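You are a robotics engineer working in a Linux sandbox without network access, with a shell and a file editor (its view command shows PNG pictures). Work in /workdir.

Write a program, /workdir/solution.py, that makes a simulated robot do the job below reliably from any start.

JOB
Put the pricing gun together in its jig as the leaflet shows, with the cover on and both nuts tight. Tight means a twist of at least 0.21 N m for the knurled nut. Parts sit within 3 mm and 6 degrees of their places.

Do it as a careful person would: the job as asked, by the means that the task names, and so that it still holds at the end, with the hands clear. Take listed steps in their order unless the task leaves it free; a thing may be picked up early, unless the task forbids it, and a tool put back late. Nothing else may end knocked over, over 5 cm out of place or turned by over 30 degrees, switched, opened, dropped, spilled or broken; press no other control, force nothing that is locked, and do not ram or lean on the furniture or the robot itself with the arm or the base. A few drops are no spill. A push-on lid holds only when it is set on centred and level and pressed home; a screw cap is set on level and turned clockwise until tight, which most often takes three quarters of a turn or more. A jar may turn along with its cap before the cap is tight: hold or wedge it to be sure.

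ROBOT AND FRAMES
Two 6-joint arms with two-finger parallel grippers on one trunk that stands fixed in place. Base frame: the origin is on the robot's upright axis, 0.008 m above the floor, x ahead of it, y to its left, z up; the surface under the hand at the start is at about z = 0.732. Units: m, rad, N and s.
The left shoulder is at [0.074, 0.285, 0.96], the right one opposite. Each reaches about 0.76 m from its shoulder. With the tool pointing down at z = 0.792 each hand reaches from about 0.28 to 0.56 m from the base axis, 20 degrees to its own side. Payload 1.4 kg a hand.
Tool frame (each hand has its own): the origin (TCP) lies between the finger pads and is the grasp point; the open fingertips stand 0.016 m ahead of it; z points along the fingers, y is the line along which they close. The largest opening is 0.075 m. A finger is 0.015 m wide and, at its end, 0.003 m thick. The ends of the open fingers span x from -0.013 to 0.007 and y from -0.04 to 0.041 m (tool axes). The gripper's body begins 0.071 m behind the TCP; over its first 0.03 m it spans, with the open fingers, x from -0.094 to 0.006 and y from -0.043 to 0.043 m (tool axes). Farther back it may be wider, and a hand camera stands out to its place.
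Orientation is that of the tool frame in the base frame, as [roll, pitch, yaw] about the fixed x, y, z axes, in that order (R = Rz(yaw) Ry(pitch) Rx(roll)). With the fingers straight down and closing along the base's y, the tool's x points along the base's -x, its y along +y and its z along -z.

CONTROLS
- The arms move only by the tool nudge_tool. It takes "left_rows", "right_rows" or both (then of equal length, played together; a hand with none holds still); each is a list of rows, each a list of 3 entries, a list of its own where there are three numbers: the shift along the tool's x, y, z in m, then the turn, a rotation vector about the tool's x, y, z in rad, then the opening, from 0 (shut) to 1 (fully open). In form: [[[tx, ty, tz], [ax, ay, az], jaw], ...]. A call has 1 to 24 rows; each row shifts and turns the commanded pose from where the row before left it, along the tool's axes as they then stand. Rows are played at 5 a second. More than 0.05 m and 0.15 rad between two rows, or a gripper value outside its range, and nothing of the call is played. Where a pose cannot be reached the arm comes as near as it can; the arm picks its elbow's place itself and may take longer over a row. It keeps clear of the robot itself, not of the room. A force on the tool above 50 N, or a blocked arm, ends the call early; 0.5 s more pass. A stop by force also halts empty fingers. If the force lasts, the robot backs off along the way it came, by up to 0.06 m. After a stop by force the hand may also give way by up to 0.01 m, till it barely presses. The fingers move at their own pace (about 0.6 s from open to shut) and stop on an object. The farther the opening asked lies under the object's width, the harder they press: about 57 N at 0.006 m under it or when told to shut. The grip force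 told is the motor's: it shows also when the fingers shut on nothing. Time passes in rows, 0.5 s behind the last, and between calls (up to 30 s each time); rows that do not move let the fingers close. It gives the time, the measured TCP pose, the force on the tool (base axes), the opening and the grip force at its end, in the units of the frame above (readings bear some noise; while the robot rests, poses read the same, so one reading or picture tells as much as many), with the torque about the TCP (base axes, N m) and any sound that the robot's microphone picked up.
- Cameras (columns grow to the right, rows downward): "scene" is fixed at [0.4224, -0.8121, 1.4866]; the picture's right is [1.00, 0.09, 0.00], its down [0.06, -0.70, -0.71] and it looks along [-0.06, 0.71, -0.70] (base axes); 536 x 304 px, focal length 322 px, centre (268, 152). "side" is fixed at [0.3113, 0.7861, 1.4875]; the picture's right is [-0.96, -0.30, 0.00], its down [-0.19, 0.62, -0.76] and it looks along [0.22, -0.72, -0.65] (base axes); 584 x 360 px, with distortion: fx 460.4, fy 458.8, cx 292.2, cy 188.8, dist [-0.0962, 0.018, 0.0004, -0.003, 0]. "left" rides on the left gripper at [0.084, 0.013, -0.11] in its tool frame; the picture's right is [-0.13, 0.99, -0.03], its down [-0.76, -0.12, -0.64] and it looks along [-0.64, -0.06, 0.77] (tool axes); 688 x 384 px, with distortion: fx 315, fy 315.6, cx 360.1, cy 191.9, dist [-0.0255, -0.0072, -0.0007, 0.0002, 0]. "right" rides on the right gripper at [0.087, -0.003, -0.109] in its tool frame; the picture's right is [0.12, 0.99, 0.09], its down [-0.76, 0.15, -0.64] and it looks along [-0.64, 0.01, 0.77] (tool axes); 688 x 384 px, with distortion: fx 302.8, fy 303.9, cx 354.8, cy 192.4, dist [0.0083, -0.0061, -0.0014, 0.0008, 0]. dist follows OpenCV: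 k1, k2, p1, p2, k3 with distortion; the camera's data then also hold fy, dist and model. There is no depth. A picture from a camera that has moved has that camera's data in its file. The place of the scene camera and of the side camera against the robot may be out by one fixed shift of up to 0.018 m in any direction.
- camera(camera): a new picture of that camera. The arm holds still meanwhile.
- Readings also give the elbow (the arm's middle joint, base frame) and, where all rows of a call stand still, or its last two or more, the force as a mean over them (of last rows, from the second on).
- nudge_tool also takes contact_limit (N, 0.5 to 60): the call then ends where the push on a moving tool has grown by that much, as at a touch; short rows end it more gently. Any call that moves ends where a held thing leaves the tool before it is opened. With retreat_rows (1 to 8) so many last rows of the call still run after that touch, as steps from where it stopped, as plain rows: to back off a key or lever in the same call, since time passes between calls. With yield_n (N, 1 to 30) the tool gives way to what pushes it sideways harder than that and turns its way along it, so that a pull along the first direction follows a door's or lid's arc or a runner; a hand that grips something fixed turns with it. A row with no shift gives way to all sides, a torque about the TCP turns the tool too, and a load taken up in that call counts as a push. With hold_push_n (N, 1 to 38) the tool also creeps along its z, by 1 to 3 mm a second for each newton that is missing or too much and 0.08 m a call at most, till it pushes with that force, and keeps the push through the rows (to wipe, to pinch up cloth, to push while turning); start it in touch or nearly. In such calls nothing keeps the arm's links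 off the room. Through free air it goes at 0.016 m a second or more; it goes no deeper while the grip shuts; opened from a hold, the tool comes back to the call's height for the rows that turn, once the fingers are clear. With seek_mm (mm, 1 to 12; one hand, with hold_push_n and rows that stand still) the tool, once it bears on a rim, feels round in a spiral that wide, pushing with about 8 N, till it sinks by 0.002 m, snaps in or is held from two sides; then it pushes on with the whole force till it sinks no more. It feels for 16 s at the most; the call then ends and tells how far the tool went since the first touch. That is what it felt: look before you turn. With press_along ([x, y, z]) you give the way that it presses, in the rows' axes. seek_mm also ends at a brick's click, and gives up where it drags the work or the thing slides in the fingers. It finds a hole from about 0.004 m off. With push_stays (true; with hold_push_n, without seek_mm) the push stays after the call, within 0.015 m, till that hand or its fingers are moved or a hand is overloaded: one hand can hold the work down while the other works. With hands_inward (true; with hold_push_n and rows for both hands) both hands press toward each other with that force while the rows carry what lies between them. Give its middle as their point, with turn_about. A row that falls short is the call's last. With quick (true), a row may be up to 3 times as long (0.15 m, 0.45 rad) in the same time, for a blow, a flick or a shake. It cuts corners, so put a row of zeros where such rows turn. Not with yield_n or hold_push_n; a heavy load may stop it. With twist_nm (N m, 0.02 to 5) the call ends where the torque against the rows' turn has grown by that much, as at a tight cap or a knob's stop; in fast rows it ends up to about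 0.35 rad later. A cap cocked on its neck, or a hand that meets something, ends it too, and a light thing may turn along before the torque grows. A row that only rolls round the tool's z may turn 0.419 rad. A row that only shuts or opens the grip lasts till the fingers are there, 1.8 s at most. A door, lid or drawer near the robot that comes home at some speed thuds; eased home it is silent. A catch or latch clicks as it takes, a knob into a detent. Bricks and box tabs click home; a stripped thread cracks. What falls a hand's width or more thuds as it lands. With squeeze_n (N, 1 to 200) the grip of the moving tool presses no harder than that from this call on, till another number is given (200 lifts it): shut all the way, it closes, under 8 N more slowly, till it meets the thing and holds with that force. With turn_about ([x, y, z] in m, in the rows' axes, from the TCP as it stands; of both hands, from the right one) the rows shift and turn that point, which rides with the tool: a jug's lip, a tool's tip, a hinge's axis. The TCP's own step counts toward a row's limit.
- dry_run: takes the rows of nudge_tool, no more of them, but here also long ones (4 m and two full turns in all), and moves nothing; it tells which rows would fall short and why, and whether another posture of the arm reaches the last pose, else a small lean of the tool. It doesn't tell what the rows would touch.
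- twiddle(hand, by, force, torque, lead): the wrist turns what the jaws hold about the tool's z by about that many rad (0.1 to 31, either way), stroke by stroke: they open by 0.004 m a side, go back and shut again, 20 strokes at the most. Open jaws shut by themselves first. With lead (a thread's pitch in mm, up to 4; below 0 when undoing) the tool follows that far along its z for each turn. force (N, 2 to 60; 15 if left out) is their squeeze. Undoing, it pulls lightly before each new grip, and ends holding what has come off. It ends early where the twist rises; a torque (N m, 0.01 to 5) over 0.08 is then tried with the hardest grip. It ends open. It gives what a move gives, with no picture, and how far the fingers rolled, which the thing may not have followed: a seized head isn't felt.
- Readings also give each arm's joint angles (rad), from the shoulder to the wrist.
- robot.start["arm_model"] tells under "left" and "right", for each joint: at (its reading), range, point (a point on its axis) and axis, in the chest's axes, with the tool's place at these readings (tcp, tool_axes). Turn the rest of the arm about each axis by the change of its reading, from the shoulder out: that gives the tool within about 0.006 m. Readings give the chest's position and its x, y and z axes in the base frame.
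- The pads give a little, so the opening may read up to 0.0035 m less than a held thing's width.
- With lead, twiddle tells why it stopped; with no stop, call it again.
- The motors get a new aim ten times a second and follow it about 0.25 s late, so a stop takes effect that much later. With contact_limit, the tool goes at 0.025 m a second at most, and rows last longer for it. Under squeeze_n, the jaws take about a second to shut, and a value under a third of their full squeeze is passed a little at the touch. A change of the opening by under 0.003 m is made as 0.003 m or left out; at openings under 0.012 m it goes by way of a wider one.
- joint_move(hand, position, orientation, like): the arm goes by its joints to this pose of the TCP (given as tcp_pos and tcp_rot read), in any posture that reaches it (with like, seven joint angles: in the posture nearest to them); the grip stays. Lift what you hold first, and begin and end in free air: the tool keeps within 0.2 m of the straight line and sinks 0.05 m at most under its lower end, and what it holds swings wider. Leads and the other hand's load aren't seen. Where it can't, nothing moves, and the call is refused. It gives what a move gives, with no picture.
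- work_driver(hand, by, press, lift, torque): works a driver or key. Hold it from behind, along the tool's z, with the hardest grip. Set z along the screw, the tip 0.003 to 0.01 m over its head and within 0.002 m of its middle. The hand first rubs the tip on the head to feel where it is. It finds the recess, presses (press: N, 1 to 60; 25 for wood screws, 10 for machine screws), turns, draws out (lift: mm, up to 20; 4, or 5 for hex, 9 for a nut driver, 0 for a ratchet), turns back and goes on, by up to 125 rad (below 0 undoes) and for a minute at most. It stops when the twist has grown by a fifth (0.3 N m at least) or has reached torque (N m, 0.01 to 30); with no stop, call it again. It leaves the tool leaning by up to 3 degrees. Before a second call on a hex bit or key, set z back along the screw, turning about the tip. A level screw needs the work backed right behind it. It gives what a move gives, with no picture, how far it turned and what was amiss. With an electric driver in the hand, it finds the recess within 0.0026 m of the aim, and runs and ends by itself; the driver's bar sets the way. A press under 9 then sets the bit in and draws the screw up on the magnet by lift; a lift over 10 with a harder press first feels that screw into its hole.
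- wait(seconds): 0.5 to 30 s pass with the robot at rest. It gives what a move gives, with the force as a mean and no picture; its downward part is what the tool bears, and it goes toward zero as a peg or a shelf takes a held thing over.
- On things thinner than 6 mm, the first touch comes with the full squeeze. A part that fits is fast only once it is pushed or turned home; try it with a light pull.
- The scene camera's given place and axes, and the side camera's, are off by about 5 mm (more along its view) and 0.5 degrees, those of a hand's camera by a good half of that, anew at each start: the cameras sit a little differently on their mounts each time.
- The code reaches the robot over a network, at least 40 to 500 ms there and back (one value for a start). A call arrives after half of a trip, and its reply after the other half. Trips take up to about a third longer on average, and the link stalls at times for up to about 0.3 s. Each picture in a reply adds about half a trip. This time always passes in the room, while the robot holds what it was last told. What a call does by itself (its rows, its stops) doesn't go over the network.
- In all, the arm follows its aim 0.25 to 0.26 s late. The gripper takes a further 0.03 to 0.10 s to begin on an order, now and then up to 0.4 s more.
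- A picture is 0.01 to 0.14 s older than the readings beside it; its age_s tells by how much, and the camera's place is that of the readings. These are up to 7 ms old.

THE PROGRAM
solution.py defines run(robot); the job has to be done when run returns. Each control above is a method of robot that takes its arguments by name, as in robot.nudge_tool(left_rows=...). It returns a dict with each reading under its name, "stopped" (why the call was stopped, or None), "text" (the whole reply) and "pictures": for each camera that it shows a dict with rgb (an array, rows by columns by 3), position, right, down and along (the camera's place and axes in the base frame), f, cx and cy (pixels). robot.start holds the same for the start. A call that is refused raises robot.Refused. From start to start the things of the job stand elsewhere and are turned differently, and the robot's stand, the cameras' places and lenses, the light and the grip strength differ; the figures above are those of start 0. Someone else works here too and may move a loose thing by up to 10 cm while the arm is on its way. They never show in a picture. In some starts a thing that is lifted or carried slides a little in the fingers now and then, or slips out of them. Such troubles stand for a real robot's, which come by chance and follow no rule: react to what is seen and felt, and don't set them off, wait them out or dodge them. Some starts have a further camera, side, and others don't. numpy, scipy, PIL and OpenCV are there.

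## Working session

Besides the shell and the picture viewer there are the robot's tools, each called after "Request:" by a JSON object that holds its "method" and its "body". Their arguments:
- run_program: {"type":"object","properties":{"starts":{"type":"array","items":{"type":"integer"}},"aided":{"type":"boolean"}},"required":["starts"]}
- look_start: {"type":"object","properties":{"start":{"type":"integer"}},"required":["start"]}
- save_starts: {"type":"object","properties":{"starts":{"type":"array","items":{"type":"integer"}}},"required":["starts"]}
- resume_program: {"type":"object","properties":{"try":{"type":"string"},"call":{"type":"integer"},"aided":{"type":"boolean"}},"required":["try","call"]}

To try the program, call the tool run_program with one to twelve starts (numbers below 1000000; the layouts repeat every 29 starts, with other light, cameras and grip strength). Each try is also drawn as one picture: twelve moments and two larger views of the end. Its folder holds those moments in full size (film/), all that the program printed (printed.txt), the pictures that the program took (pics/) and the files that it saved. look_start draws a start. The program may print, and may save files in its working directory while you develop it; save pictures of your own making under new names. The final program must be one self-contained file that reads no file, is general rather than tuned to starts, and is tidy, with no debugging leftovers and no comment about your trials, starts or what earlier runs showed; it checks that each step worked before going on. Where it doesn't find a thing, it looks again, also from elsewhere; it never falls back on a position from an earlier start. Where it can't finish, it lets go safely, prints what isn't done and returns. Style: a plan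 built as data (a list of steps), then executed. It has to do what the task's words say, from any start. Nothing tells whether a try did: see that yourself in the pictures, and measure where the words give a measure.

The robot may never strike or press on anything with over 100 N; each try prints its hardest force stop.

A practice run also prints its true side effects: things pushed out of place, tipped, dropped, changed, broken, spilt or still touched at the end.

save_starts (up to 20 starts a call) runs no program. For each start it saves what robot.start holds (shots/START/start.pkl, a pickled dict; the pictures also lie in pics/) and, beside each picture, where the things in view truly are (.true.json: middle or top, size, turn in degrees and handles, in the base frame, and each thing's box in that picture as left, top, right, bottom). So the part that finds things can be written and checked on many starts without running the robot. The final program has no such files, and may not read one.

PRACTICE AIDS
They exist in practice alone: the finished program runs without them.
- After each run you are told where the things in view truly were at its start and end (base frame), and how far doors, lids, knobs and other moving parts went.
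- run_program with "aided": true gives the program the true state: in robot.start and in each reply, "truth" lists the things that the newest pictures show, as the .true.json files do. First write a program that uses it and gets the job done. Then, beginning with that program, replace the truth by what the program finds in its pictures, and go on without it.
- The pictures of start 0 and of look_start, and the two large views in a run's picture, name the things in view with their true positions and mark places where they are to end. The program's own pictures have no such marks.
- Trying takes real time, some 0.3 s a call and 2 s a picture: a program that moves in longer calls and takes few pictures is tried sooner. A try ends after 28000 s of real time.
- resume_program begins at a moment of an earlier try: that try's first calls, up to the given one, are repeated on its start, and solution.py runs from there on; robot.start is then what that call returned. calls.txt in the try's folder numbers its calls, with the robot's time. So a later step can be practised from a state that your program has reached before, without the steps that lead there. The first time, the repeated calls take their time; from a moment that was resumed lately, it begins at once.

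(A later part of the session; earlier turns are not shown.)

```bash
cd /workdir && cat src/a_math.py src/b_arm.py
```

```text
from itertools import cycle, islice

import cv2
import numpy as np
from scipy import ndimage
from scipy.spatial.transform import Rotation

MM = 1e-3
DEG = np.pi / 180
UP = np.array([0.0, 0.0, 1.0])
SIDES = {"left": 1, "right": -1}


# ---------------------------------------------------------------- poses

def turn(vector):
    return cv2.Rodrigues(np.array(vector, float))[0]


def turn_vector(rotation):
    skew = (rotation - rotation.T)[[2, 0, 1], [1, 2, 0]] / 2
    sine, cosine = np.linalg.norm(skew), (np.trace(rotation) - 1) / 2
    if cosine < -0.99:
        return Rotation.from_matrix(rotation).as_rotvec()
    return skew * (np.arctan2(sine, cosine) / sine if sine > 1e-12 else 1.0)


def pose(position=(0, 0, 0), rotation=None):
    result = np.eye(4)
    result[:3, 3] = position
    if rotation is not None:
        result[:3, :3] = rotation
    return result


def inverse(frame):
    return pose(-frame[:3, :3].T @ frame[:3, 3], frame[:3, :3].T)


def apply(frame, points):
    return np.asarray(points, float) @ frame[:3, :3].T + frame[:3, 3]


def shifted(frame, shift):
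    return pose(frame[:3, 3] + shift, frame[:3, :3])


def stepped(frame, step):
    """The frame after a shift and a turn along its own axes."""
    return frame @ pose(step[:3], turn(step[3:]))


def step_between(start, end):
    relative = inverse(start) @ end
    return np.r_[relative[:3, 3], turn_vector(relative[:3, :3])]


def distance(first, second):
    return np.linalg.norm((first - second)[:3, 3])


def wrap(angle):
    return (angle + np.pi) % (2 * np.pi) - np.pi


def yaw_of(frame):
    return np.arctan2(frame[1, 0] - frame[0, 1], frame[0, 0] + frame[1, 1])


def lean_of(frame):
    return np.arccos(np.clip(frame[2, 2], -1, 1))


def unit(vectors):
    return vectors / np.maximum(np.linalg.norm(vectors, axis=-1, keepdims=True), 1e-12)


def cross2(a, b):
    return a[..., 0] * b[..., 1] - a[..., 1] * b[..., 0]


def spread(*sigmas):
    return np.diag(np.square(sigmas))


# ---------------------------------------------------------------- arms

ARM_BASES = {"left": np.array([0.06, 0.3, 0.96]), "right": np.array([0.06, -0.3, 0.96])}
LINKS = np.array([[0, 0, 0], [0.02, 0, 0], [0, 0, 0.264], [0.245, 0, 0.06], [0.074, 0, 0], [0, 0, 0]])
AXES = np.array([[0, 0, 1], [0, 1, 0], [0, 1, 0], [0, 1, 0], [0, 0, -1], [1, 0, 0]], float)
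FLANGE_TO_TOOL = pose([0.1663, 0, -0.044], [[0, 0, 1], [0, 1, 0], [-1, 0, 0]])
JOINT_RANGES = np.array([[-2.0, 2.0], [-1.53, 2.05], [-1.33, 1.48], [-1.53, 1.53], [-1.53, 1.53], [-2.05, 2.05]])
JOINT_LAG = np.array([0.0023, 0.0064, 0.003, 0.0024, 0.003, 0.0034])
JOINT_PLAY = 0.2 * DEG
FULL_OPENING = 0.075
PAD = np.array([-0.002, 0, 0.012])
ROWS_PER_CALL = 24


class Trouble(Exception):
    """A step did not work out."""


def pointing(heading, tilt):
    """Tool axes for fingers that point down and lean by tilt toward the heading."""
    heading, tilt = np.broadcast_arrays(heading, tilt)
    ahead = np.stack([np.cos(heading), np.sin(heading), np.zeros(heading.shape)], -1)
    along = np.sin(tilt)[..., None] * ahead - np.cos(tilt)[..., None] * UP
    closing = np.cross(UP, ahead)
    return np.stack([np.cross(closing, along), closing, along], -1)


def heading_of(tool):
    return np.arctan2(-tool[0, 1], tool[1, 1])


def chain(hand, joints):
    """The tool's pose, and a point on each joint's axis with that axis."""
    frame, points, axes = pose(ARM_BASES[hand]), [], []
    for link, axis, angle in zip(LINKS, AXES, joints):
        frame = frame @ pose(link, turn(axis * angle))
        points.append(frame[:3, 3])
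        axes.append(frame[:3, :3] @ axis)
    return frame @ FLANGE_TO_TOOL, np.array(points), np.array(axes)


def solve(hand, tools):
    """Joint angles for any number of tool poses; a pose that is too far off gets an almost straight elbow."""
    flange = tools @ inverse(FLANGE_TO_TOOL)
    x, y, z = np.moveaxis(flange[..., :3, 3] - ARM_BASES[hand], -1, 0)
    swing = np.arctan2(y, x)
    cosine, sine = np.cos(swing)[..., None], np.sin(swing)[..., None]
    outward = cosine * flange[..., 0, :3] + sine * flange[..., 1, :3]
    sideways = cosine * flange[..., 1, :3] - sine * flange[..., 0, :3]
    pitch = np.arctan2(-flange[..., 2, 0], outward[..., 0])
    out = np.hypot(x, y) - LINKS[1, 0] - LINKS[4, 0] * np.cos(pitch)
    up = z + LINKS[4, 0] * np.sin(pitch)
    upper, fore = np.linalg.norm(LINKS[2:4], axis=1)
    bend = np.arccos(np.clip((out ** 2 + up ** 2 - upper ** 2 - fore ** 2) / (2 * upper * fore), -1, 0.99))
    shoulder = np.arctan2(out, up) - np.arctan2(fore * np.sin(bend), upper + fore * np.cos(bend))
    elbow = bend - np.arctan2(LINKS[3, 0], LINKS[3, 2])
    return np.stack([swing, shoulder, elbow, pitch - shoulder - elbow, -np.arcsin(sideways[..., 0].clip(-1, 1)),
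                     np.arctan2(-sideways[..., 2], sideways[..., 1])], -1)


def leeway(joints, stretched=0.15):
    """How far the joints are from the ends of their ranges, and the elbow from being stretched."""
    room = np.minimum(joints - JOINT_RANGES[:, 0], JOINT_RANGES[:, 1] - joints) - 0.05
    room[..., 2] = np.minimum((joints[..., 2] - JOINT_RANGES[2, 0] - stretched) / 2, JOINT_RANGES[2, 1] - joints[..., 2] - 0.05)
    return room.min(-1)


class Arm:
    """One arm. Its readings are off by the errors, which the cameras find: six angles and a shift."""

    def __init__(self, hand, reply):
        self.hand = hand
        self.errors = np.zeros(9)
        self.read(reply)
        self.command, self.jaw = self.reading, self.opening
        self.mount = inverse(self.reading) @ Picture(reply["pictures"][hand]).frame
        self.held = self.hold = self.transfer = None

    def read(self, reply):
        value = {key: np.array(reply[f"{self.hand}_{key}"], float)
                 for key in ("tcp_pos", "tcp_rot", "opening", "contact_force", "torque")}
        self.reading = pose(value["tcp_pos"], Rotation.from_euler("xyz", value["tcp_rot"]).as_matrix())
        self.joints = solve(self.hand, self.reading)
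        self.opening, self.force, self.torque = float(value["opening"]), value["contact_force"], value["torque"]

    def tool_at(self, joints):
        return shifted(chain(self.hand, joints + self.errors[:6])[0], self.errors[6:])

    def joints_for(self, tools):
        return solve(self.hand, pose(-self.errors[6:]) @ tools) - self.errors[:6]

    @property
    def tool(self):
        return self.tool_at(self.joints)

    @property
    def aim(self):
        """Where the tool would be if it followed its command exactly."""
        return self.tool_at(solve(self.hand, self.command))

    def line(self, start, goal, pace=0.03):
        """Joint angles along a straight line, a row apart."""
        step = step_between(start, goal)
        count = int(max(np.linalg.norm(step[:3]) / pace, np.linalg.norm(step[3:]) / 0.13)) + 1
        return [self.joints_for(stepped(start, step * (i + 1) / count)) for i in range(count)]

    def sweep(self, start, goal):
        """Joint angles along a way that stays within reach and changes its height evenly."""
        first, last = self.joints_for(start), self.joints_for(goal)
        count = int(max(np.linalg.norm((goal - start)[:3, 3]) / 0.035, np.abs(last - first).max() / 0.13)) + 1
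        way = []
        for share in np.arange(1, count + 1) / count:
            joints = first + share * (last - first)
            x, y, z = self.tool_at(joints)[:3, 3]
            lever = np.hypot(*([x, y] - ARM_BASES[self.hand][:2]))
            joints[1] += (z - start[2, 3] - share * (goal - start)[2, 3]) / lever
            way.append(joints)
        return way

    def rows(self, way, stretch):
        """Rows for a list of joint angles, among which a plain number is a new opening and None a pause."""
        rows, here, jaw = [], self.command, self.jaw
        for entry in way:
            jaw = entry if isinstance(entry, float) else jaw
            start, whole = here, step_between(here, chain(self.hand, entry)[0] if np.ndim(entry) else here)
            count = int(max(np.linalg.norm(whole[:3]) / 0.048, np.linalg.norm(whole[3:]) / 0.145) / stretch) + 1
            for i in range(count):
                step = step_between(here, stepped(start, whole * (i + 1) / count)).round(4)
                rows.append([step[:3].tolist(), step[3:].tolist(), float(np.clip(jaw / FULL_OPENING, 0, 1))])
                here = stepped(here, step)
        return rows

    def follow(self, rows, stopped):
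        """Keeps track of the command, which a stop sets back to the reading."""
        for shift, rotation, jaw in rows:
            self.command, self.jaw = stepped(self.command, shift + rotation), jaw * FULL_OPENING
        if stopped:
            self.command = self.reading

    def check_load(self):
        if self.held and self.opening < self.transfer.width - 0.006:
            thing, self.held = self.held, None
            thing.lose(self.tool)
            raise Trouble(f"the {thing.kind.name} slipped out of the fingers")


class Rig:
    """Both arms and the calls that move them."""

    def __init__(self, robot):
        self.robot = robot
        self.arms = [Arm(hand, robot.start) for hand in SIDES]

    def other(self, arm):
        return self.arms[arm is self.arms[0]]

    def play(self, ways, quick=False):
        """Plays a way for each arm given; False if it was stopped or fell short."""
        rows = {arm: arm.rows(way, 3 if quick else 1) for arm, way in ways.items() if way}
        length = max(map(len, rows.values()), default=0)
        for own in rows.values():
            own += [[[0, 0, 0], [0, 0, 0], own[-1][2]]] * (length - len(own))
        for first in range(0, length, ROWS_PER_CALL):
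            batch = {arm: own[first:first + ROWS_PER_CALL] for arm, own in rows.items()}
            reply = self.robot.nudge_tool(**{f"{arm.hand}_rows": own for arm, own in batch.items()}, quick=quick)
            stopped = bool(reply.get("stopped")) or "out of reach" in reply["text"]
            for arm in self.arms:
                arm.read(reply)
                arm.follow(batch.get(arm, ()), stopped and arm in batch)
            for arm in self.arms:
                arm.check_load()
            if stopped:
                return False
        return True

    def nudge(self, arm, goal, pace=0.012):
        """A short move in free air, with each joint's friction allowed for."""
        slack = (solve(arm.hand, arm.command) - arm.joints).clip(-JOINT_LAG, JOINT_LAG)
        arm.command = stepped(arm.command, 0.25 * step_between(arm.command, chain(arm.hand, arm.joints + slack)[0]))
        joints = arm.joints_for(goal)
        moving = ((joints - arm.joints) / 0.002).clip(-1, 1)
        joints = joints + moving * JOINT_LAG + (1 - np.abs(moving)) * slack
        return self.play({arm: arm.line(arm.aim, arm.tool_at(joints), pace)})

    def settle(self, arm, goal, within):
        """Nudges till the tool is at the goal or something holds it up; gives the distance that is left."""
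        for _ in range(4):
            if distance(goal, arm.tool) < within or arm.tool[2, 3] - arm.aim[2, 3] > 0.007:
                break
            self.nudge(arm, goal)
        return distance(goal, arm.tool)


def gripper_pieces(opening):
    """Convex pieces of the fingers and the gripper's body, in the tool's frame."""
    tip = [(6.7, -0.4, 15.7), (6.7, 2.5, 15.7), (-6.6, -0.4, 14.5), (-6.6, 2.5, 13.5)]
    middle = [(6.7, 0, -11.5), (6.7, 7.4, -11.5), (-27.7, 0.5, -11.5), (-27.7, 5, -11.5)]
    root = [(6.7, 23, -49), (6.7, 23, -66), (6.7, 0, -66), (-55, 1, -40), (-55, 15, -49), (-55, 0, -66)]
    body = [(x, y, z) for x, near in ((7, -56), (-94, -46)) for y in (-50, 50) for z in (near, -100)]
    fingers = [(np.array(piece) * MM + [0, opening / 2, 0]) * [1, side, 1]
               for side in (-1, 1) for piece in (tip + middle, middle + root)]
    return fingers + [np.array(body) * MM]


def open_fingers(hand):
    """The edges of the fully open fingers that their own camera sees."""
    shape = Shape(1.5)
    for side in (-1, 1):
        has_rack = (side == 1) == (hand == "left")
        end = -63.78 if has_rack else -55.67
        paths = [[(-43.33, 1.29, -30), (-6.62, -0.38, 13.48), (6.72, -0.38, 15.7), (6.72, 2.44, 15.7),
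                  (6.72, 7.36, -11.49), (6.72, 22.99, -48.99), (6.72, 22.99, end), (-3.28, 22.99, end)]]
        paths += [[(6.72, -14, -56.79), (6.72, -30, -56.79)]] * has_rack
        for corners in paths:
            shape.path((np.array(corners) + [0, 37.55, 0]) * [1, side, 1])
    return shape
```

```bash
cd /workdir && sed -n 1,400p src/g_skills.py
```

```text
# ---------------------------------------------------------------- getting about and looking

OVERVIEWS = ((0.31, 0.13, -0.1, -0.15), (0.48, 0.14, -0.1, 0.18), (0.5, 0.3, 0.05, 0.15), (0.32, 0.33, 0.05, -0.15))
OVERVIEW_HEIGHT = 0.93
SHUT, NEARLY_SHUT = 0.0, 0.002


def overview(arm, x, y, heading, tilt):
    side = SIDES[arm.hand]
    return pose([x, side * y, OVERVIEW_HEIGHT], pointing(side * heading, tilt))


class Scout:
    """Moves the hands about above the work and finds things with their cameras."""

    def __init__(self, robot):
        self.rig = Rig(robot)
        self.world = World(self.rig)
        self.sways = cycle((0.0, 0.35, -0.35))

    def viewpoint(self, arm, target, axes, height=TRAVEL_HEIGHT):
        """The tool pose with these axes whose camera has the target just above the fingertips."""
        eye, ray = axes @ arm.mount[:3, 3], axes @ [-np.sin(24 * DEG), 0, np.cos(24 * DEG)]
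        return pose(target - eye + ray * (self.world.shell[2, 3] + height + eye[2] - target[2]) / ray[2], axes)

    def viewpoints(self, arm, target, views):
        """A tool pose within reach and clear of clutter for each (angle aside, least tilt, height) that has one."""
        straight = np.arctan2(*(target - ARM_BASES[arm.hand])[1::-1])
        clutter, points = self.world.clutter, hand_points(0, 0)
        for aside, least, height in views:
            for tilt in np.arange(least, 0.8, 0.05):
                tool = self.viewpoint(arm, target, pointing(straight + aside, tilt), height)
                if strain(arm, tool, tool[2, 3]) < 5 and clutter.ravel()[cells_of(apply(tool, points), clutter)].max() < 0.015:
                    yield tool
                    break

    def raised(self, tool):
        return shifted(tool, UP * max(self.world.shell[2, 3] + TRAVEL_HEIGHT - tool[2, 3], 0))

    def way_to(self, arm, tool):
        """Straight up to the travel height, then across to the tool pose or to above it."""
        lifted = self.raised(arm.aim)
        return arm.line(arm.aim, lifted, 0.02) + arm.sweep(lifted, self.raised(tool))

    def go(self, arm, tool, *opening):
        if not any(self.rig.play({arm: self.way_to(arm, tool) + list(opening)}) for _ in range(3)):
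            raise Trouble(f"the {arm.hand} arm does not get through")

    def park(self, arm):
        if distance(arm.aim, overview(arm, *PARKED)) > 0.02:
            self.go(arm, overview(arm, *PARKED))

    def travel(self, arm, tool, *opening):
        self.park(self.rig.other(arm))
        self.go(arm, tool, *opening)

    def close_looks(self, target, asides=(0.0, 0.7, -0.7), arm=None):
        """Pictures of a place from several sides, each taken only when it is asked for."""
        arm = arm or self.rig.arms[int(target[1] < 0)]
        for tool in self.viewpoints(arm, target, [(aside, -0.1, 0.1) for aside in asides]):
            self.travel(arm, tool, NEARLY_SHUT)
            yield self.world.look(arm)

    def survey(self):
        """Pictures of the whole table, each time from a little elsewhere."""
        pictures, sway, arms = [], next(self.sways), self.rig.arms
        for arm in arms:
            if arm.aim[2, 3] < OVERVIEW_HEIGHT - 0.03:
                self.park(arm)
        for x, y, heading, tilt in OVERVIEWS:
            self.rig.play({arm: [NEARLY_SHUT] + arm.sweep(arm.aim, overview(arm, x, y, heading + sway, tilt)) for arm in arms})
            pictures += [self.world.shoot(arm) for arm in arms]
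        return pictures

    def find_shell(self, pictures):
        world, fits = self.world, []
        doubt = spread(0.012, 0.012, 0.012, 0.04, 0.04, 0.12)
        level = world.shell[2, 3] + world.closed * COVER_HEIGHT * world.size
        found = [spot for picture in pictures for spot in islice(spots([picture], SHELL, level, world.size), 2)]
        for _, frame, picture in sorted(found, key=lambda spot: -spot[0])[:14]:
            guess = inverse(picture.frame) @ shifted(frame, UP * (world.shell[2, 3] - level))
            start = fit_silhouette(picture, world.landmark, guess, doubt, world.size, likeness(picture, "blue"))
            fits.append((locate(picture, world.landmark, start, doubt / 6, world.size), picture))
        fits = [(fit, picture) for fit, picture in fits if fit.support > 0.5]
        if not fits:
            raise Trouble("the gun's shell is not to be seen")
        fit, picture = max(fits, key=lambda each: each[0].support * min(each[0].visible, 0.6))
        frame = picture.frame @ fit.seen
        world.shell = pose(frame[:3, 3], turn(UP * yaw_of(frame)))
        world.sightings = [(picture.arm, picture.joints, fit, world.size)]
        world.calibrate()

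    def get_bearings(self):
        """Finds the shell, calibrates both arms on it, and notes where the parts lie."""
        world, pictures = self.world, self.survey()
        self.find_shell(pictures)
        for picture in pictures:
            world.anchor(picture)
        for arm in self.rig.arms:
            views = ((0.0, 0.0, 0.12), (0.7, 0.1, 0.09), (-0.7, 0.35, 0.09))
            for tool in self.viewpoints(arm, world.in_shell(-20, 0, WALL)[:3, 3], views):
                self.travel(arm, tool)
                world.look(arm)
        self.take_stock(pictures)

    def take_stock(self, pictures):
        """Looks for all loose parts anew; gives for each the places where it may be."""
        for picture in pictures:
            self.world.place(picture)
        loose = [thing for thing in self.world.things if not thing.seat]
        for thing in loose:
            thing.frame = None
        suspects = {thing: find(self.world, pictures, thing) for thing in loose}
        self.world.map_clutter(pictures)
        return suspects

    def search(self, thing):
        """Looks for a part from above, then closely wherever it may be, then closely all over the table."""
        world, pictures = self.world, self.survey()
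        for picture in pictures:
            world.anchor(picture)
        likely = self.take_stock(pictures)[thing][:3] + [thing.last_place] * (thing.last_place is not None)
        places = [(place[:2], (0.0, 0.7)) for place in likely]
        places += [((x, y), (0.0,)) for y in (-0.38, -0.12, 0.12, 0.38) for x in (0.36, 0.5, 0.64)]
        looks = (picture for place, asides in places for picture in self.close_looks(np.r_[place, world.shell[2, 3]], asides))
        while thing.frame is None:
            picture = next(looks, None)
            if picture is None:
                raise Trouble(f"the {thing.kind.name} is nowhere to be seen")
            find(world, [picture], thing)


# ---------------------------------------------------------------- turning a nut

TIGHT, RISING = 0.34, 0.17


class Strokes:
    """Turns a nut on its stud by hand: grip, turn clockwise, open, swing back."""

    def __init__(self, scout, nut, seat):
        self.rig, self.world, self.seat = scout.rig, scout.world, seat
        self.centre = self.world.in_shell(*seat)
        self.arm, first, self.span = longest_stroke(self.world, nut, self.centre)
        note("strokes", self.arm.hand, self.span / DEG, np.arcsin(-first[2, 0]) / DEG)  # DEV
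        self.grip = inverse(self.centre) @ shifted(first, UP * 1.5 * MM)
        self.width = NUT.grips[0][3] * self.world.size
        self.angle, self.lead = 0.0, np.zeros(6)
        scout.travel(self.arm, first, self.width + PICK_GAP)
        self.rig.nudge(self.arm, shifted(first, UP * 0.025))
        self.aim_anew()
        self.rig.settle(self.arm, self.tool_at(0), 0.002)
        self.lead[:5] = step_between(self.tool_at(0), self.arm.aim)[:5]

    def aim_anew(self):
        picture = self.world.look(self.arm)
        self.centre[:3, 3] = (picture.to_arm @ self.world.in_shell(*self.seat))[:3, 3]
        note(" aim", (self.centre - self.world.in_shell(*self.seat))[:3, 3] * 1e3, picture.anchored)  # DEV

    def tool_at(self, angle):
        return self.centre @ pose(rotation=turn(-UP * angle)) @ self.grip

    def swing(self, end, pace, *opening):
        angles = np.linspace(self.angle, end, int(abs(end - self.angle) / pace) + 2)[1:]
        way = [self.arm.joints_for(stepped(self.tool_at(angle), self.lead)) for angle in angles]
        done = self.rig.play({self.arm: list(opening) + way}, quick=True)
        middle = self.span / 2
        self.angle = end if done else middle + wrap(heading_of(self.tool_at(middle)) - heading_of(self.arm.tool))
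        note(" swing", end, done, "open", (self.arm.opening - self.width) * 1e3, "twist", self.twist(), self.arm.force, step_between(self.tool_at(self.angle), self.arm.tool) / np.repeat([MM, DEG], 3))  # DEV
        return done

    def swing_back(self):
        """Opens and returns to the stroke's beginning; the lead learns how far the soft joints trail there."""
        if not (self.swing(0.0, 0.42, self.width + PICK_GAP) and self.rig.play({self.arm: [None]})):
            raise Trouble("the hand is held up beside the nut")
        self.lead[:5] += 0.5 * step_between(self.arm.tool, self.tool_at(0))[:5].clip(-0.01, 0.01)
        self.lead[:3] = self.lead[:3].clip(-0.012, 0.012)

    def twist(self):
        """The torque with which the nut resists."""
        return self.arm.torque[2] + cross2((self.arm.tool - self.centre)[:3, 3], self.arm.force)

    def run_down(self, angle):
        """Quick strokes with a grip so light that it slips before it can harm the thread."""
        for count in range(int(angle / self.span)):
            turned = self.swing(self.span, 0.25, self.width - 0.0025)
            free = turned and self.twist() < RISING + 0.05 and self.arm.opening > self.width - 0.0024
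            self.swing_back()
            if not free or count % 4 == 0:
                self.aim_anew()
            if not free:
                break

    def pull_tight(self):
        """Short turns with the full grip, till the twist stays high."""
        twists = []
        for _ in range(int(55 / self.span)):
            self.rig.play({self.arm: [SHUT]})
            while self.angle < self.span - 0.1:
                step = 0.4 if twists and max(twists[-2:]) < RISING else 0.15
                if not self.swing(min(self.angle + step, self.span), 0.21) or abs(self.arm.opening - self.width) > 0.004:
                    raise Trouble("the fingers lost the nut")
                twists.append(self.twist())
                if np.mean(twists[-3:]) > TIGHT or twists[-1] > TIGHT + 0.12 or sum(twists[-15:]) > 15 * (TIGHT - 0.05):
                    note("TIGHT", np.array(twists[-8:]))  # DEV
                    return
            self.swing_back()
            self.aim_anew()
        raise Trouble("the nut does not get tight")


# ---------------------------------------------------------------- fitting parts

SEATED = 0.0025
PROBES = np.array([(0, 0), (0, 0), (1.5, 0), (-1.5, 0), (0, 1.5), (0, -1.5)]) * MM


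class Fitter(Scout):
    """Takes the parts and puts them where they belong."""

    def next_part(self, kind, seat):
        """The part of this kind that is on the seat already, or else a loose one."""
        things = [thing for thing in self.world.things if thing.kind is kind and (not thing.seat or thing.seat[:2] == seat[:2])]
        return min(things, key=lambda thing: (not thing.seat, thing.frame is None))

    def sight(self, picture, thing, enough):
        """Looks for a loose part where it was, then all over the picture."""
        score, frame = inspect(self.world, picture, thing, thing.frame)
        note(" sight", thing.kind.name, score, step_between(thing.frame, frame) / np.repeat([MM, DEG], 3), picture.anchored)  # DEV
        if score > enough:
            thing.frame = frame
            return
        thing.mistakes.append(thing.frame)
        thing.lose(thing.frame)
        find(self.world, [picture], thing)
        raise Trouble(f"the {thing.kind.name} is not where it was")

    def pick(self, thing, transfer):
        arm, world, kind = transfer.arm, self.world, thing.kind
        grip = inverse(thing.frame) @ transfer.take
        self.travel(arm, self.viewpoint(arm, apply(transfer.take, PAD), transfer.take[:3, :3]), transfer.width + PICK_GAP)
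        for lift, enough in (((kind.height - kind.spare + 10) * world.size, 0.4), (0.0, 0.27)):
            picture = world.look(arm)
            self.sight(picture, thing, enough)
            change = step_between(transfer.take, thing.frame @ grip)
            if np.linalg.norm(change[:3]) > 0.012 or np.linalg.norm(change[3:]) > 0.17:
                raise Trouble(f"the {kind.name} lies otherwise than it seemed")
            goal = shifted(picture.to_arm @ thing.frame @ grip, UP * lift)
            self.rig.nudge(arm, goal)
        if self.rig.settle(arm, goal, 0.002) < 0.0045:
            note(" at grip", (arm.tool - goal)[:3, 3] * 1e3, arm.force)  # DEV
            self.rig.play({arm: [SHUT]})
        note(" shut", arm.opening * 1e3, transfer.width * 1e3)  # DEV
        if not -0.004 < arm.opening - transfer.width < 0.0025:
            thing.shunned.append(transfer.choice)
            thing.mistakes.append(thing.frame)
            self.release(arm, transfer.width + PICK_GAP)
            raise Trouble(f"the fingers did not close on the {kind.name}")
        arm.held, arm.transfer, transfer.origin = thing, transfer, thing.frame
        arm.hold = inverse(arm.tool) @ picture.to_arm @ thing.frame
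        arm.hold[1, 3] = inverse(grip)[1, 3]
        picture = world.look(arm)
        tool = picture.frame @ inverse(arm.mount)
        standing = tool @ arm.hold
        standing[2, 3] = transfer.origin[2, 3]
        arm.hold = inverse(tool) @ standing
        arm.hold = inverse(tool) @ held_pose(world, picture)

    def release(self, arm, opening):
        arm.held = None
        self.rig.play({arm: [opening, None] + arm.line(arm.aim, self.raised(arm.aim), 0.015)})

    def watch(self, arm, watcher):
        """A new picture from the watcher's camera, and the pose of the arm's part in it."""
        picture = self.world.look(watcher)
        if watcher is arm:
            return picture, held_pose(self.world, picture)
        guess = inverse(picture.frame) @ arm.tool @ arm.hold
        fit = locate(picture, arm.held.kind.shape, guess, spread(*[3 * MM] * 3, *[DEG] * 3), self.world.size)
        note("  watch", fit.support, fit.visible, step_between(guess, fit.seen) / np.repeat([MM, DEG], 3), picture.anchored)  # DEV
        return (picture, picture.frame @ fit.seen) if fit.support > 0.5 else self.watch(arm, arm)

    @staticmethod
    def aligned(arm, part, place):
        """The tool pose that brings the held part from where it is to the place."""
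        axes = turn(UP * yaw_of(part)) if arm.held.kind.round else place[:3, :3]
        return pose(place[:3, 3], axes) @ inverse(part) @ arm.tool

    def set_down(self, arm, tool, place):
        thing = arm.held
        self.travel(arm, tool)
        for height in (0.008, -0.002):
            _, part = self.watch(arm, arm)
            self.rig.nudge(arm, self.aligned(arm, part, shifted(place, UP * height)))
        self.release(arm, arm.transfer.width + PICK_GAP)
        thing.frame = place

    def fetch(self, thing, seat, only_stopover=False):
        """Takes the part in a grip that suits its seat, by way of a handier place if need be."""
        for _ in range(3):
            if thing.frame is None:
                self.search(thing)
            transfer = plan_transfer(self.world, thing, self.world.in_shell(*seat))
            note("plan", thing.kind.name, transfer.arm.hand, np.arcsin(-transfer.take[2, 0]) / DEG, transfer.cost, transfer.stopover is not None)  # DEV
            if not np.isfinite(transfer.cost):
                break
            if transfer.stopover is not None or not only_stopover:
                self.pick(thing, transfer)
            if transfer.stopover is None:
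                return transfer
            self.set_down(transfer.arm, transfer.put, transfer.stopover)
        thing.mistakes.append(thing.frame)
        thing.lose(thing.frame)
        raise Trouble(f"there is no way to take the {thing.kind.name}")

    def post_watcher(self, watcher):
        """Brings the free hand's camera beside the gun's end."""
        target = self.world.in_shell(-200 if watcher.hand == "left" else 235, -10, WALL)[:3, 3]
        tools = (self.viewpoint(watcher, target, pointing(0.0, tilt), 0.11) for tilt in np.arange(0, 0.8, 0.05))
        self.go(watcher, max(tools, key=lambda tool: min(leeway(watcher.joints_for(tool)), 0.05)))

    def hover(self, arm, watcher, place, aside):
        """Steers the held part to a place in the shell's frame; gives the tool pose that has it exactly there."""
        for count in range(4):
            picture, part = self.watch(arm, watcher)
            goal = self.aligned(arm, part, shifted(self.world.in_shell(*place), aside))
            miss = (goal - arm.tool)[:3, 3]
            note(" hover", miss * 1e3, step_between(arm.tool, goal)[3:] / DEG, picture.anchored)  # DEV
            if count == 3 or (np.linalg.norm(miss[:2]) < 0.004 and -0.008 < miss[2] < 0.003):
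                return goal
            if leeway(arm.joints_for(goal), stretched=-0.2) < -0.05 or not self.rig.nudge(arm, goal):
                raise Trouble(f"the {arm.held.kind.name} cannot be brought over its seat in this grip")

    def wiggle(self, arm, centre, radius):
        circle = [*ring(0, 0, radius, 8), (radius, 0), (0, 0)]
        self.rig.play({arm: [arm.joints_for(shifted(centre, [x, y, 0])) for x, y in circle]})

    def engage(self, arm, watcher, seat, entry):
        """Feels the held part onto its pins, whose tips it meets at the entry height; gives its pose."""
        world, rig, thing = self.world, self.rig, arm.held
        for probe in PROBES:
            aside = turn(UP * heading_of(arm.tool)) @ [*probe, 0]
            goal = self.hover(arm, watcher, (*seat[:2], entry + 5, *seat[3:]), aside)
            rig.nudge(arm, shifted(goal, -0.013 * UP), 0.004)
            for wiggled in (False, True):
                picture, part = self.watch(arm, watcher)
                miss = (world.in_shell(*seat[:2], entry) - part)[:3, 3]
                note(" WIG" if wiggled else " TRY", thing.kind.name, probe * 1e3, "miss", miss * 1e3, "lag", (arm.tool - arm.aim)[:3, 3] * 1e3, arm.force)  # DEV
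                if miss[2] > 0.0034 and (thing.kind is not NUT or height_over(world, picture, thing, seat) < 0.0013):
                    return part
                if not wiggled:
                    self.wiggle(arm, shifted(arm.aim, miss * [1, 1, 0] + aside), 0.005)
            rig.play({arm: arm.line(arm.aim, shifted(arm.aim, UP * (arm.tool[2, 3] - arm.aim[2, 3] + 0.007)))})
        raise Trouble(f"the {thing.kind.name} does not go on")

    def press_home(self, arm, watcher, seat, part):
        height = part[2, 3] - self.world.in_shell(*seat)[2, 3]
        for beyond in (0.005, 0.01, 0.016):
            down = shifted(arm.aim, UP * (arm.tool[2, 3] - arm.aim[2, 3] - height - beyond))
            self.rig.play({arm: arm.line(arm.aim, down, 0.005)})
            if beyond > 0.005:
                self.wiggle(arm, down, 0.004)
            picture, part = self.watch(arm, watcher)
            height = min(height_over(self.world, picture, arm.held, seat), part[2, 3] - self.world.in_shell(*seat)[2, 3] + MM)
            note(" home", height * 1e3, "lag", (arm.tool - arm.aim)[:3, 3] * 1e3, arm.force)  # DEV
            if height < SEATED:
                return
        raise Trouble(f"the {arm.held.kind.name} does not go home")

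    def confirm(self, thing, pictures):
        """Makes sure that a part that was let go is on its seat."""
        for picture in pictures:
            if height_over(self.world, picture, thing, thing.seat) < SEATED:
                return
        thing.lose(self.world.in_shell(*thing.seat))
        raise Trouble(f"the {thing.kind.name} is not on its seat")

    def looks_from(self, arm, seat):
        yield self.world.look(arm)
        yield from self.close_looks(self.world.in_shell(*seat)[:3, 3])

    def lay_ready(self, kind, seats):
        """Moves those parts to a handier place that would be hard to get at later."""
        for thing, seat in zip([thing for thing in self.world.things if thing.kind is kind], seats):
            self.fetch(thing, seat, only_stopover=True)

    def fit(self, kind, seat, entry):
        thing = self.next_part(kind, seat)
        if thing.seat:
            return self.confirm(thing, self.close_looks(self.world.in_shell(*seat)[:3, 3]))
        transfer = self.fetch(thing, seat)
        arm = watcher = transfer.arm
        self.travel(arm, transfer.put)
        if kind is COVER:
            watcher = self.rig.other(arm)
            self.watch(arm, arm)
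            self.post_watcher(watcher)
        part = self.engage(arm, watcher, seat, entry)
```

```bash
cd /workdir && sed -n 400,440p src/g_skills.py; cat src/h_main.py src/d_parts.py src/f_plan.py exp/dev.py exp/s5.py
```

```text
        part = self.engage(arm, watcher, seat, entry)
        if kind is not NUT:
            self.press_home(arm, watcher, seat, part)
        thing.seat = seat
        self.release(arm, transfer.width + (PICK_GAP if kind in (NUT, COVER) else RELEASE_GAP))
        self.confirm(thing, self.looks_from(watcher, seat))

    def screw_on(self, stud):
        world, start, seat = self.world, (*stud, THREAD_START), (*stud, LID)
        begun = self.next_part(NUT, seat).seat
        self.fit(NUT, start, STUD_TOP)
        nut = self.next_part(NUT, seat)
        strokes = Strokes(self, nut, seat)
        try:
            if not begun:
                strokes.run_down(2 * np.pi * (THREAD_START - LID - 1.1) / PITCH)
            strokes.pull_tight()
        finally:
            self.release(strokes.arm, strokes.width + PICK_GAP)
        if not any(height_over(world, picture, nut, seat) < SEATED for picture in self.looks_from(strokes.arm, seat)):
            raise Trouble("the nut is not down on the cover")
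        nut.seat = seat

    def free_hands(self):
        """Puts whatever is still held back where it came from."""
        for arm in self.rig.arms:
            if arm.held:
                arm.held.shunned.append(arm.transfer.choice)
                self.set_down(arm, arm.transfer.take, arm.transfer.origin)

    def stand_clear(self):
        for arm in self.rig.arms:
            self.park(arm)


# ---------------------------------------------------------------- the job

PLAN = [
    ("find the jig and the parts", Fitter.get_bearings, ()),
    ("lay the nuts ready", Fitter.lay_ready, (NUT, [(*stud, THREAD_START) for stud in STUDS])),
    ("fit the print head", Fitter.fit, (HEAD, (-91.93, 1.06, FLOOR, 0.0), PIN_TOP)),
    ("fit the ink roller", Fitter.fit, (INK, (*PINS["ink"], FLOOR), PIN_TOP)),
    ("fit the feed wheel", Fitter.fit, (FEED, (*PINS["feed"], FLOOR), PIN_TOP)),
    ("fit the label roll", Fitter.fit, (ROLL, (*HUB, FLOOR), PIN_TOP)),
    ("fit the guide roller", Fitter.fit, (GUIDE, (*PINS["guide"], FLOOR), PIN_TOP)),
    ("fit the trigger", Fitter.fit, (TRIGGER, (31.03, -23.38, FLOOR, -0.2 * DEG), PIN_TOP)),
    ("put the cover on", Fitter.fit, (COVER, (0.0, 0.0, WALL, 0.0), 24.0)),
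    ("screw on the nut at the head", Fitter.screw_on, (STUDS[0],)),
    ("screw on the nut at the handle", Fitter.screw_on, (STUDS[1],)),
    ("take the hands clear", Fitter.stand_clear, ()),
]
ATTEMPTS = 9


def carry_out(fitter, skill, arguments):
    """Repeats a step till its own checks pass; after several failures the bearings are taken anew."""
    for attempt in range(ATTEMPTS):
        try:
            fitter.free_hands()
            if attempt == 5:
                fitter.get_bearings()
            skill(fitter, *arguments)
            return True
        except (Trouble, fitter.rig.robot.Refused) as trouble:
            print(f"  {trouble}")
            note("TROUBLE", trouble)  # DEV
    return False


def run(robot):
    fitter = Fitter(robot)
    for index, (goal, skill, arguments) in enumerate(PLAN):
        print(goal)
        note("STEP", goal, _spy.now()); checkpoint(fitter)  # DEV
        if not carry_out(fitter, skill, arguments):
            carry_out(fitter, Fitter.stand_clear, ())
            print("Not done:", "; ".join(step[0] for step in PLAN[index:-1]) or goal)
            return
    print("The pricing gun is together, with both nuts tight.")

# ---------------------------------------------------------------- the gun's parts, in mm in the shell's frame

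CONTOUR = np.array([
    (11.57, 2.6), (21.89, 10.59), (114.18, 8.73), (125.67, 16.56), (127.55, 33.75), (118.0, 43.26), (27.5, 47.12),
    (10.04, 60.66), (-11.12, 68.32), (-34.15, 67.3), (-78.35, 54.87), (-111.09, 31.83), (-126.54, 1.1),
    (-127.55, -32.67), (-118.99, -56.58), (-107.35, -66.29), (-68.98, -68.32), (-30.26, -52.87), (0.2, -33.84)])
LEVER = np.array([
    (-74.57, 7.95), (-70.95, 0.48), (-53.72, -3.39), (-17.2, -1.33), (23.92, -8.32), (67.68, -13.55),
    (75.21, -8.76), (73.63, -1.41), (26.19, 4.74), (-37.76, 13.74), (-69.0, 14.16)])
SQUARE = np.array([(-1, -1), (1, -1), (1, 1), (-1, 1)])
BLOCK = SQUARE * [14.28, 17.34]
BOARD = SQUARE * [337.0, 158.9] + [-1.3, -61.6]
PINS = {"head": (-96.67, 10.68), "head 2": (-96.67, -8.56), "ink": (-105.37, -41.28), "feed": (-64.89, -37.47),
        "guide": (-66.83, 33.75), "trigger": (-36.01, -16.3), "trigger 2": (-14.84, -18.22)}
HUB = (-18.69, 33.71)
STUDS = ((-53.36, 2.97), (96.88, 26.02))
BOARD_THICKNESS, FLOOR, WALL, PIN_TOP, STUD_TOP = 8.6, 3.4, 10.7, 21.5, 38.5
PART_HEIGHT, COVER_HEIGHT, NUT_HEIGHT = 21.15, 18.0, 13.35
LID, THREAD_START, PITCH = WALL + COVER_HEIGHT, 34.3, 0.8
BOARD_COLOUR = (81, 96, 92)


def shell_shape():
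    inner = inset(CONTOUR, 2.77)
    shape = Shape(3.0).prism(CONTOUR, 0, FLOOR, edges=False)
    shape.prism(np.vstack([CONTOUR, inner[::-1]]), FLOOR, WALL, edges=False)
    for outline, z in ((np.vstack([CONTOUR, CONTOUR[:1]]), 0), (CONTOUR[[-1, 0]], FLOOR),
                       (CONTOUR, WALL), (inner, WALL), (inner, FLOOR)):
        shape.path(at_height(outline, z))
    for pin in PINS.values():
        shape.cylinder(*pin, 2.35, FLOOR, 20.5)
    for stud in STUDS:
        shape.cylinder(*stud, 4.2, FLOOR, 25.3).cylinder(*stud, 2.45, 25.3, 36.7)
    return shape.cylinder(*HUB, 8.06, FLOOR, 19.7)


def closed_shape():
    shape = Shape(3.0).prism(CONTOUR, 0, LID)
    for stud in STUDS:
        shape.cylinder(*stud, 2.45, LID, 36.7)
    return shape


def jig_shape():
    shape = Shape().prism(SQUARE * [11.6, 14.4] + [82, -31], 0, FLOOR)
    for peg in ((-132.5, -15.5), (-88.5, -72.7), (-58, 66.3), (76.5, 50.5), (76.5, 4), (132.2, 24.6)):
        shape.cylinder(*peg, 4.8, 0, 8.6)
    return shape.cylinder(289, 33, 2.5, 0, 8.6).cylinder(289, -49, 2.5, 0, 8.6)


class Kind:
    """A kind of part. Grips are (x, y, heading, width); the fingertips stop spare mm above its foot."""

    def __init__(self, name, colour, height, marks=(), radius=None, outline=None, grips=(), spare=8.5, shape=None):
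        self.name, self.colour, self.height, self.marks, self.spare = name, colour, height, marks, spare
        self.round = radius is not None
        self.outline = ring(0, 0, radius) if self.round else outline
        self.extent = np.linalg.norm(self.outline, axis=1).max()
        self.hull = Shape(3.0).prism(self.outline, 0, height).points
        self.grips = [(0, 0, 0, 2 * radius)] if self.round else grips
        self.shape = shape or Shape(1.5 if self.extent < 50 else 2.5)
        if shape is None and self.round:
            self.shape.cylinder(0, 0, radius, 0, height)
        elif shape is None:
            self.shape.prism(outline, 0, height).uprights(outline if len(outline) == 4 else (), 0, height)
        for x, y, size in marks:
            self.shape.circle(x, y, height, size)


JIG, CLOSED_GUN = jig_shape(), closed_shape()
SHELL = Kind("shell", "blue", WALL, outline=CONTOUR, shape=shell_shape())
HEAD = Kind("print head", "dark", PART_HEIGHT, [(-4.74, 9.65, 2.7), (-4.74, -9.65, 2.7), (7.07, 8.45, 4.38)],
            outline=BLOCK, grips=[(0, 0, 0, 34.7), (0, 0, 90, 28.6), (0, 0, 180, 34.7), (0, 0, -90, 28.6)])
INK = Kind("ink roller", "purple", PART_HEIGHT, [(0, 0, 2.71)], radius=6.53)
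FEED = Kind("feed wheel", "pale", PART_HEIGHT, [(0, 0, 2.8)], radius=15.2)
ROLL = Kind("label roll", "orange", 20.1, [(0, 0, 8.66), (0, 0, 11.32)], radius=23.7)
GUIDE = Kind("guide roller", "pale", PART_HEIGHT, [(0, 0, 2.8)], radius=7.56)
TRIGGER = Kind("trigger", "red", PART_HEIGHT, [(-67.03, 7.04, 3.29), (-45.88, 5.2, 2.69)],
               outline=LEVER, grips=[(-46, 5.45, 1.2, 16.8), (-46, 5.45, 181.2, 16.8)])
COVER = Kind("cover", "blue", COVER_HEIGHT, [(*stud, 2.8) for stud in STUDS],
             outline=CONTOUR, grips=[(42, 28.35, -1.8, 36.3), (42, 28.35, 178.2, 36.3)], spare=3.0)
NUT = Kind("nut", "dark", NUT_HEIGHT, [(0, 0, 2.68)], radius=11.7, spare=3.0,
           shape=Shape(1.5).cylinder(0, 0, 8.7, 0, 4.3).cylinder(0, 0, 11.7, 4.3, NUT_HEIGHT))


# ---------------------------------------------------------------- choosing grasps

TILTS = np.arange(-10, 56, 5) * DEG
HEADINGS = np.arange(-180, 180, 10) * DEG
TRAVEL_HEIGHT = 0.085
PARKED = (0.27, 0.34, 0.1, 0.0)
PICK_GAP, RELEASE_GAP = 0.016, 0.008


def hand_points(width, gap):
    """Points all over the gripper and its camera, with the fingers on a part and opened by the gap."""
    cube = np.array([(x, y, z) for x in (-13, 13) for y in (-23, 23) for z in (-20, 5)]) * MM
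    camera = apply(pose([0.083, 0, -0.109], turn([0, -0.7, 0])), cube)
    shares = np.linspace(0, 1, 7)[:, None, None]
    points = gripper_pieces(width)[:4]
    for piece in gripper_pieces(width + gap) + [camera]:
        first, second = np.triu_indices(len(piece), 1)
        points.append((piece[first] + shares * (piece[second] - piece[first])).reshape(-1, 3))
    return np.unique(np.vstack(points).round(4), axis=0).astype(np.float32)


def grip_poses(kind, size):
    """The tool's poses in the part's frame, by grip, tilt and heading; a round part has every heading."""
    poses = []
    for x, y, heading, _ in kind.grips:
        axes = pointing(HEADINGS if kind.round else np.array([heading * DEG]), TILTS[:, None])
        tools = np.zeros(axes.shape[:2] + (4, 4)) + np.eye(4)
        tools[..., :3, :3] = axes
        tools[..., :2, 3] = np.array([x, y]) * size - (axes @ PAD)[..., :2]
        tools[..., 2, 3] = kind.spare * size - (axes[..., 2, :] @ gripper_pieces(0.0)[0].T).min(-1)
        poses.append(tools)
    return np.array(poses)


def strain(arm, tools, top):
    """A cost for each pose of the tool, the higher the nearer a joint comes to its end there or above it."""
    raised = tools.copy()
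    raised[..., 2, 3] = top
    joints = arm.joints_for(tools)
    room = np.minimum(leeway(joints), leeway(arm.joints_for(raised), stretched=-0.2))
    body = tools[..., :2, 3] - 0.04 * tools[..., :2, 0]
    apart = np.hypot((body[..., 0] - 0.35).clip(0), (body[..., 1] * SIDES[arm.hand] + PARKED[1]).clip(0))
    return np.where((room > 0) & (apart > 0.16), 8 * np.exp(-np.abs(room) / 0.07) + 0.3 * joints[..., 5] ** 2, np.inf)


class Access:
    """How well each arm can hold a part at one place, by grip and tilt, each at its best heading."""

    def __init__(self, world, relief, kind, frame, seating=False):
        self.frame, self.tools = frame, frame @ grip_poses(kind, world.size)
        costs = np.array([strain(arm, self.tools, world.shell[2, 3] + TRAVEL_HEIGHT) for arm in world.rig.arms])
        for index, (*_, width) in enumerate(kind.grips):
            reached = np.isfinite(costs[:, index]).any(0)
            tools = self.tools[index, reached].astype(np.float32)
            points = hand_points(width * world.size, RELEASE_GAP if seating else PICK_GAP)
            placed = points @ tools[:, :3, :3].transpose(0, 2, 1) + tools[:, None, :3, 3]
            costs[:, index, reached] += relief.crowding(placed, aloof=points[:, 2] < -0.005)
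        easy_tilt = 0.6 if not seating else 0.18 if kind is NUT else 0.24
        self.each = costs + ((TILTS[:, None] - 0.05) / easy_tilt) ** 2
        self.headings, self.costs = self.each.argmin(-1), self.each.min(-1)

    def tool(self, arm, grip, tilt):
        return self.tools[grip, tilt, self.headings[arm, grip, tilt]]


class Transfer:
    """The best way to take a part at one place and put it down at another; shunned adds to the costs."""

    def __init__(self, world, kind, source, target, shunned=()):
        costs = source.costs + target.costs
        for arm, grip, tilt in shunned:
            costs[arm, grip, max(tilt - 1, 0):tilt + 2] += 2.5
        self.choice = np.unravel_index(costs.argmin(), costs.shape)
        self.cost, self.arm = costs[self.choice], world.rig.arms[self.choice[0]]
        self.width = kind.grips[self.choice[1]][3] * world.size
        self.take, self.put = source.tool(*self.choice), target.tool(*self.choice)
        self.origin, self.stopover = source.frame, None


def free_places(world, relief, kind):
    """Poses on the board at which the part would lie clear of everything, the handiest first."""
    around = np.vstack([at_height(inset(kind.outline, -10), 1), kind.hull + UP, UP]) * world.size
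    yaws = np.arange(0, 360, 360 if kind.round else 45 if kind is HEAD else 30) * DEG
    frames = [world.in_shell(x, y, 0, yaw) for x in range(-225, 226, 25) for y in range(-195, -20, 25) for yaw in yaws]
    points = np.array([apply(frame, around) for frame in frames])
    clear = (relief.crowding(points) < 0.3) & (world.beyond_board(points).max(1) < 0.003)
    return sorted((frame for frame, ok in zip(frames, clear) if ok),
                  key=lambda frame: np.hypot(frame[0, 3] - 0.33, frame[1, 3]))[:16 if kind.round else 40]


def plan_transfer(world, thing, seat, detour=5.0):
    """Straight to the seat, or first to a free place if that is easier by more than the detour costs."""
    kind, relief = thing.kind, Relief(world, but=thing)
    source, target = Access(world, relief, kind, thing.frame), Access(world, relief, kind, seat, seating=True)
    best = Transfer(world, kind, source, target, thing.shunned)
    least = best.cost - detour + 30 * (lean_of(thing.frame) > 0.1)
    for frame in free_places(world, relief, kind) if least > source.costs.min() + target.costs.min() else ():
        between = Access(world, relief, kind, frame)
        first = Transfer(world, kind, source, between, thing.shunned)
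        total = first.cost + Transfer(world, kind, between, target).cost
        if total < least:
            best, least, first.stopover = first, total, frame
    return best


def longest_stroke(world, nut, seat):
    """The arm, its first tool pose and the angle of the widest clockwise turn that the nut can be given in one go."""
    access, strokes = Access(world, Relief(world, but=nut), NUT, seat), []
    for index, tilt in np.ndindex(2, len(TILTS)):
        costs = access.each[index, 0, tilt]
        labels, count = ndimage.label(costs < max(5, access.each.min() + 3))
        for label in range(1, count + 1):
            run = np.flatnonzero(labels == label)
            merit = min(len(run), 20) - 2 * costs[run].mean()
            strokes.append((merit, world.rig.arms[index], access.tools[0, tilt, run[-1]], np.ptp(HEADINGS[run])))
    return max(strokes, key=lambda stroke: stroke[0])[1:]


import pickle as _pk, time as _tm
class _Spy:
    def __init__(s,r): s._r=r;s.start=r.start;s.Refused=r.Refused;s.log=[('start',{},s._strip(r.start))]
    def _strip(s,o): return dict(o,pictures={c:{k:v for k,v in p.items() if k!='rgb'} for c,p in o.get('pictures',{}).items()})
    def now(s): return [e[2]['time'] for e in s.log if 'time' in e[2]][-1]
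    def __getattr__(s,n):
        def call(**k):
            t=_tm.time();o=getattr(s._r,n)(**k);s.log.append((n,k,dict(s._strip(o),real=_tm.time()-t)))
            extra=[l for l in o['text'].split('\n') if n!='camera' and not l.startswith(('time','left_','right_','chest','left joints','right joints'))]
            if extra: note('  !!',extra)
            return o
        return call
_spy=None
def checkpoint(w):
    W=w.world;A=w.rig.arms
    S=dict(arms=[{k:v for k,v in a.__dict__.items() if k not in('held','transfer')} for a in A],size=W.size,shell=W.shell,doubt=W.doubt,clutter=W.clutter.astype(np.float16),
      sight=[(A.index(a),j,f.__dict__,s) for a,j,f,s in W.sightings],things=[{k:v for k,v in t.__dict__.items() if k!='kind'} for t in W.things])
    import zlib;open('state%d.pkl'%(len(_spy.log)-1),'wb').write(zlib.compress(_pk.dumps(S)))
def restore(robot,S):
    import zlib;S=_pk.loads(zlib.decompress(S))
    def make(c,d): o=c.__new__(c);o.__dict__.update(d);return o
    rig=make(Rig,dict(robot=robot,arms=[make(Arm,dict(d,held=None,transfer=None)) for d in S['arms']]))
    W=make(World,dict(rig=rig,size=S['size'],shell=S['shell'],doubt=S['doubt'],clutter=S['clutter'].astype(np.float32),board_colours={}))
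    W.things=[make(Thing,dict(Thing(k).__dict__,**d)) for k,d in zip((COVER,TRIGGER,ROLL,HEAD,FEED,INK,GUIDE,NUT,NUT),S['things'])]
    W.sightings=[(rig.arms[a],j,make(Fit,f),s) for a,j,f,s in S['sight']]
    return make(Fitter,dict(rig=rig,world=W,sways=cycle((0.0,0.35,-0.35))))
def note(*a):
    with np.printoptions(precision=2,suppress=True,linewidth=200): print(len(_spy.log)-1 if _spy else '',*[round(float(x),2) if isinstance(x,(float,np.floating)) else x for x in a],file=open('dbg.txt','a'))
_run=run
def run(robot):
    global _spy
    _spy=_Spy(robot);t=_tm.time()
    try: _run(_spy)
    finally: _pk.dump(_spy.log,open('log.pkl','wb'));note('real s',_tm.time()-t,'cpu',_tm.process_time())
def run(robot):
    f=Fitter(robot);W=f.world;rig=f.rig;f.get_bearings();seat=(*PINS['guide'],FLOOR);th=W.things[-3]
    for _ in range(4):
        try: tr=f.fetch(th,seat);break
        except Trouble as e: print(e)
    arm=tr.arm;f.travel(arm,tr.put);rnd=np.random.default_rng(1)
    def see():
        pic,part=f.watch(arm,arm);return (W.in_shell(*PINS['guide'],PIN_TOP)-part)[:3,3]
    for n in range(36):
        v='ABCD'[n%4];D={'A':8,'B':4,'C':4,'D':5}[v];a=rnd.uniform(0,6.28)
        goal=f.hover(arm,arm,(*PINS['guide'],PIN_TOP+5),np.array([np.cos(a),np.sin(a),0])*0.0025)
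        rig.nudge(arm,shifted(goal,-(5+D)*MM*UP),0.004);m=m0=see();ms=[];lag0=(arm.tool-arm.aim)[:3,3]*1e3
        if m[2]<0.003:
            z=arm.aim[2,3]
            if v=='D':
                for _ in range(3):
                    c=pose([*(arm.tool[:2,3]+m[:2]),z],arm.aim[:3,:3]);u=unit(m*[1,1,0]);w=np.cross(UP,u)
                    rig.play({arm:[arm.joints_for(shifted(c,(u*p+w*q)*MM)) for p,q in ((0,0),(2,3),(4,-3),(6,3),(8,-3),(8,0),(0,0))]})
                    m=see();ms.append(m*1e3)
                    if m[2]>0.003: break
            else:
                c=pose([*(arm.tool[:2,3]+m[:2]),z],arm.aim[:3,:3])
                rig.play({arm:[arm.joints_for(shifted(c,r*MM*np.array([np.cos(i*0.8),np.sin(i*0.8),0]))) for i,r in enumerate(np.r_[np.linspace(3,8 if v=='C' else 11,22),4,0])]})
                m=see();ms.append(m*1e3)
        note('TRIAL',v,'IN' if m[2]>0.003 else 'no','err',(m0[:2]*1e3+2.5*np.array([np.cos(a),np.sin(a)])).round(1),'lag',lag0.round(0),(m0*1e3).round(1),*[x.round(1) for x in ms])
        rig.play({arm:arm.line(arm.aim,shifted(arm.aim,UP*(arm.tool[2,3]-arm.aim[2,3]+0.009+max(m[2],0))))})
    f.free_hands();f.stand_clear()
```

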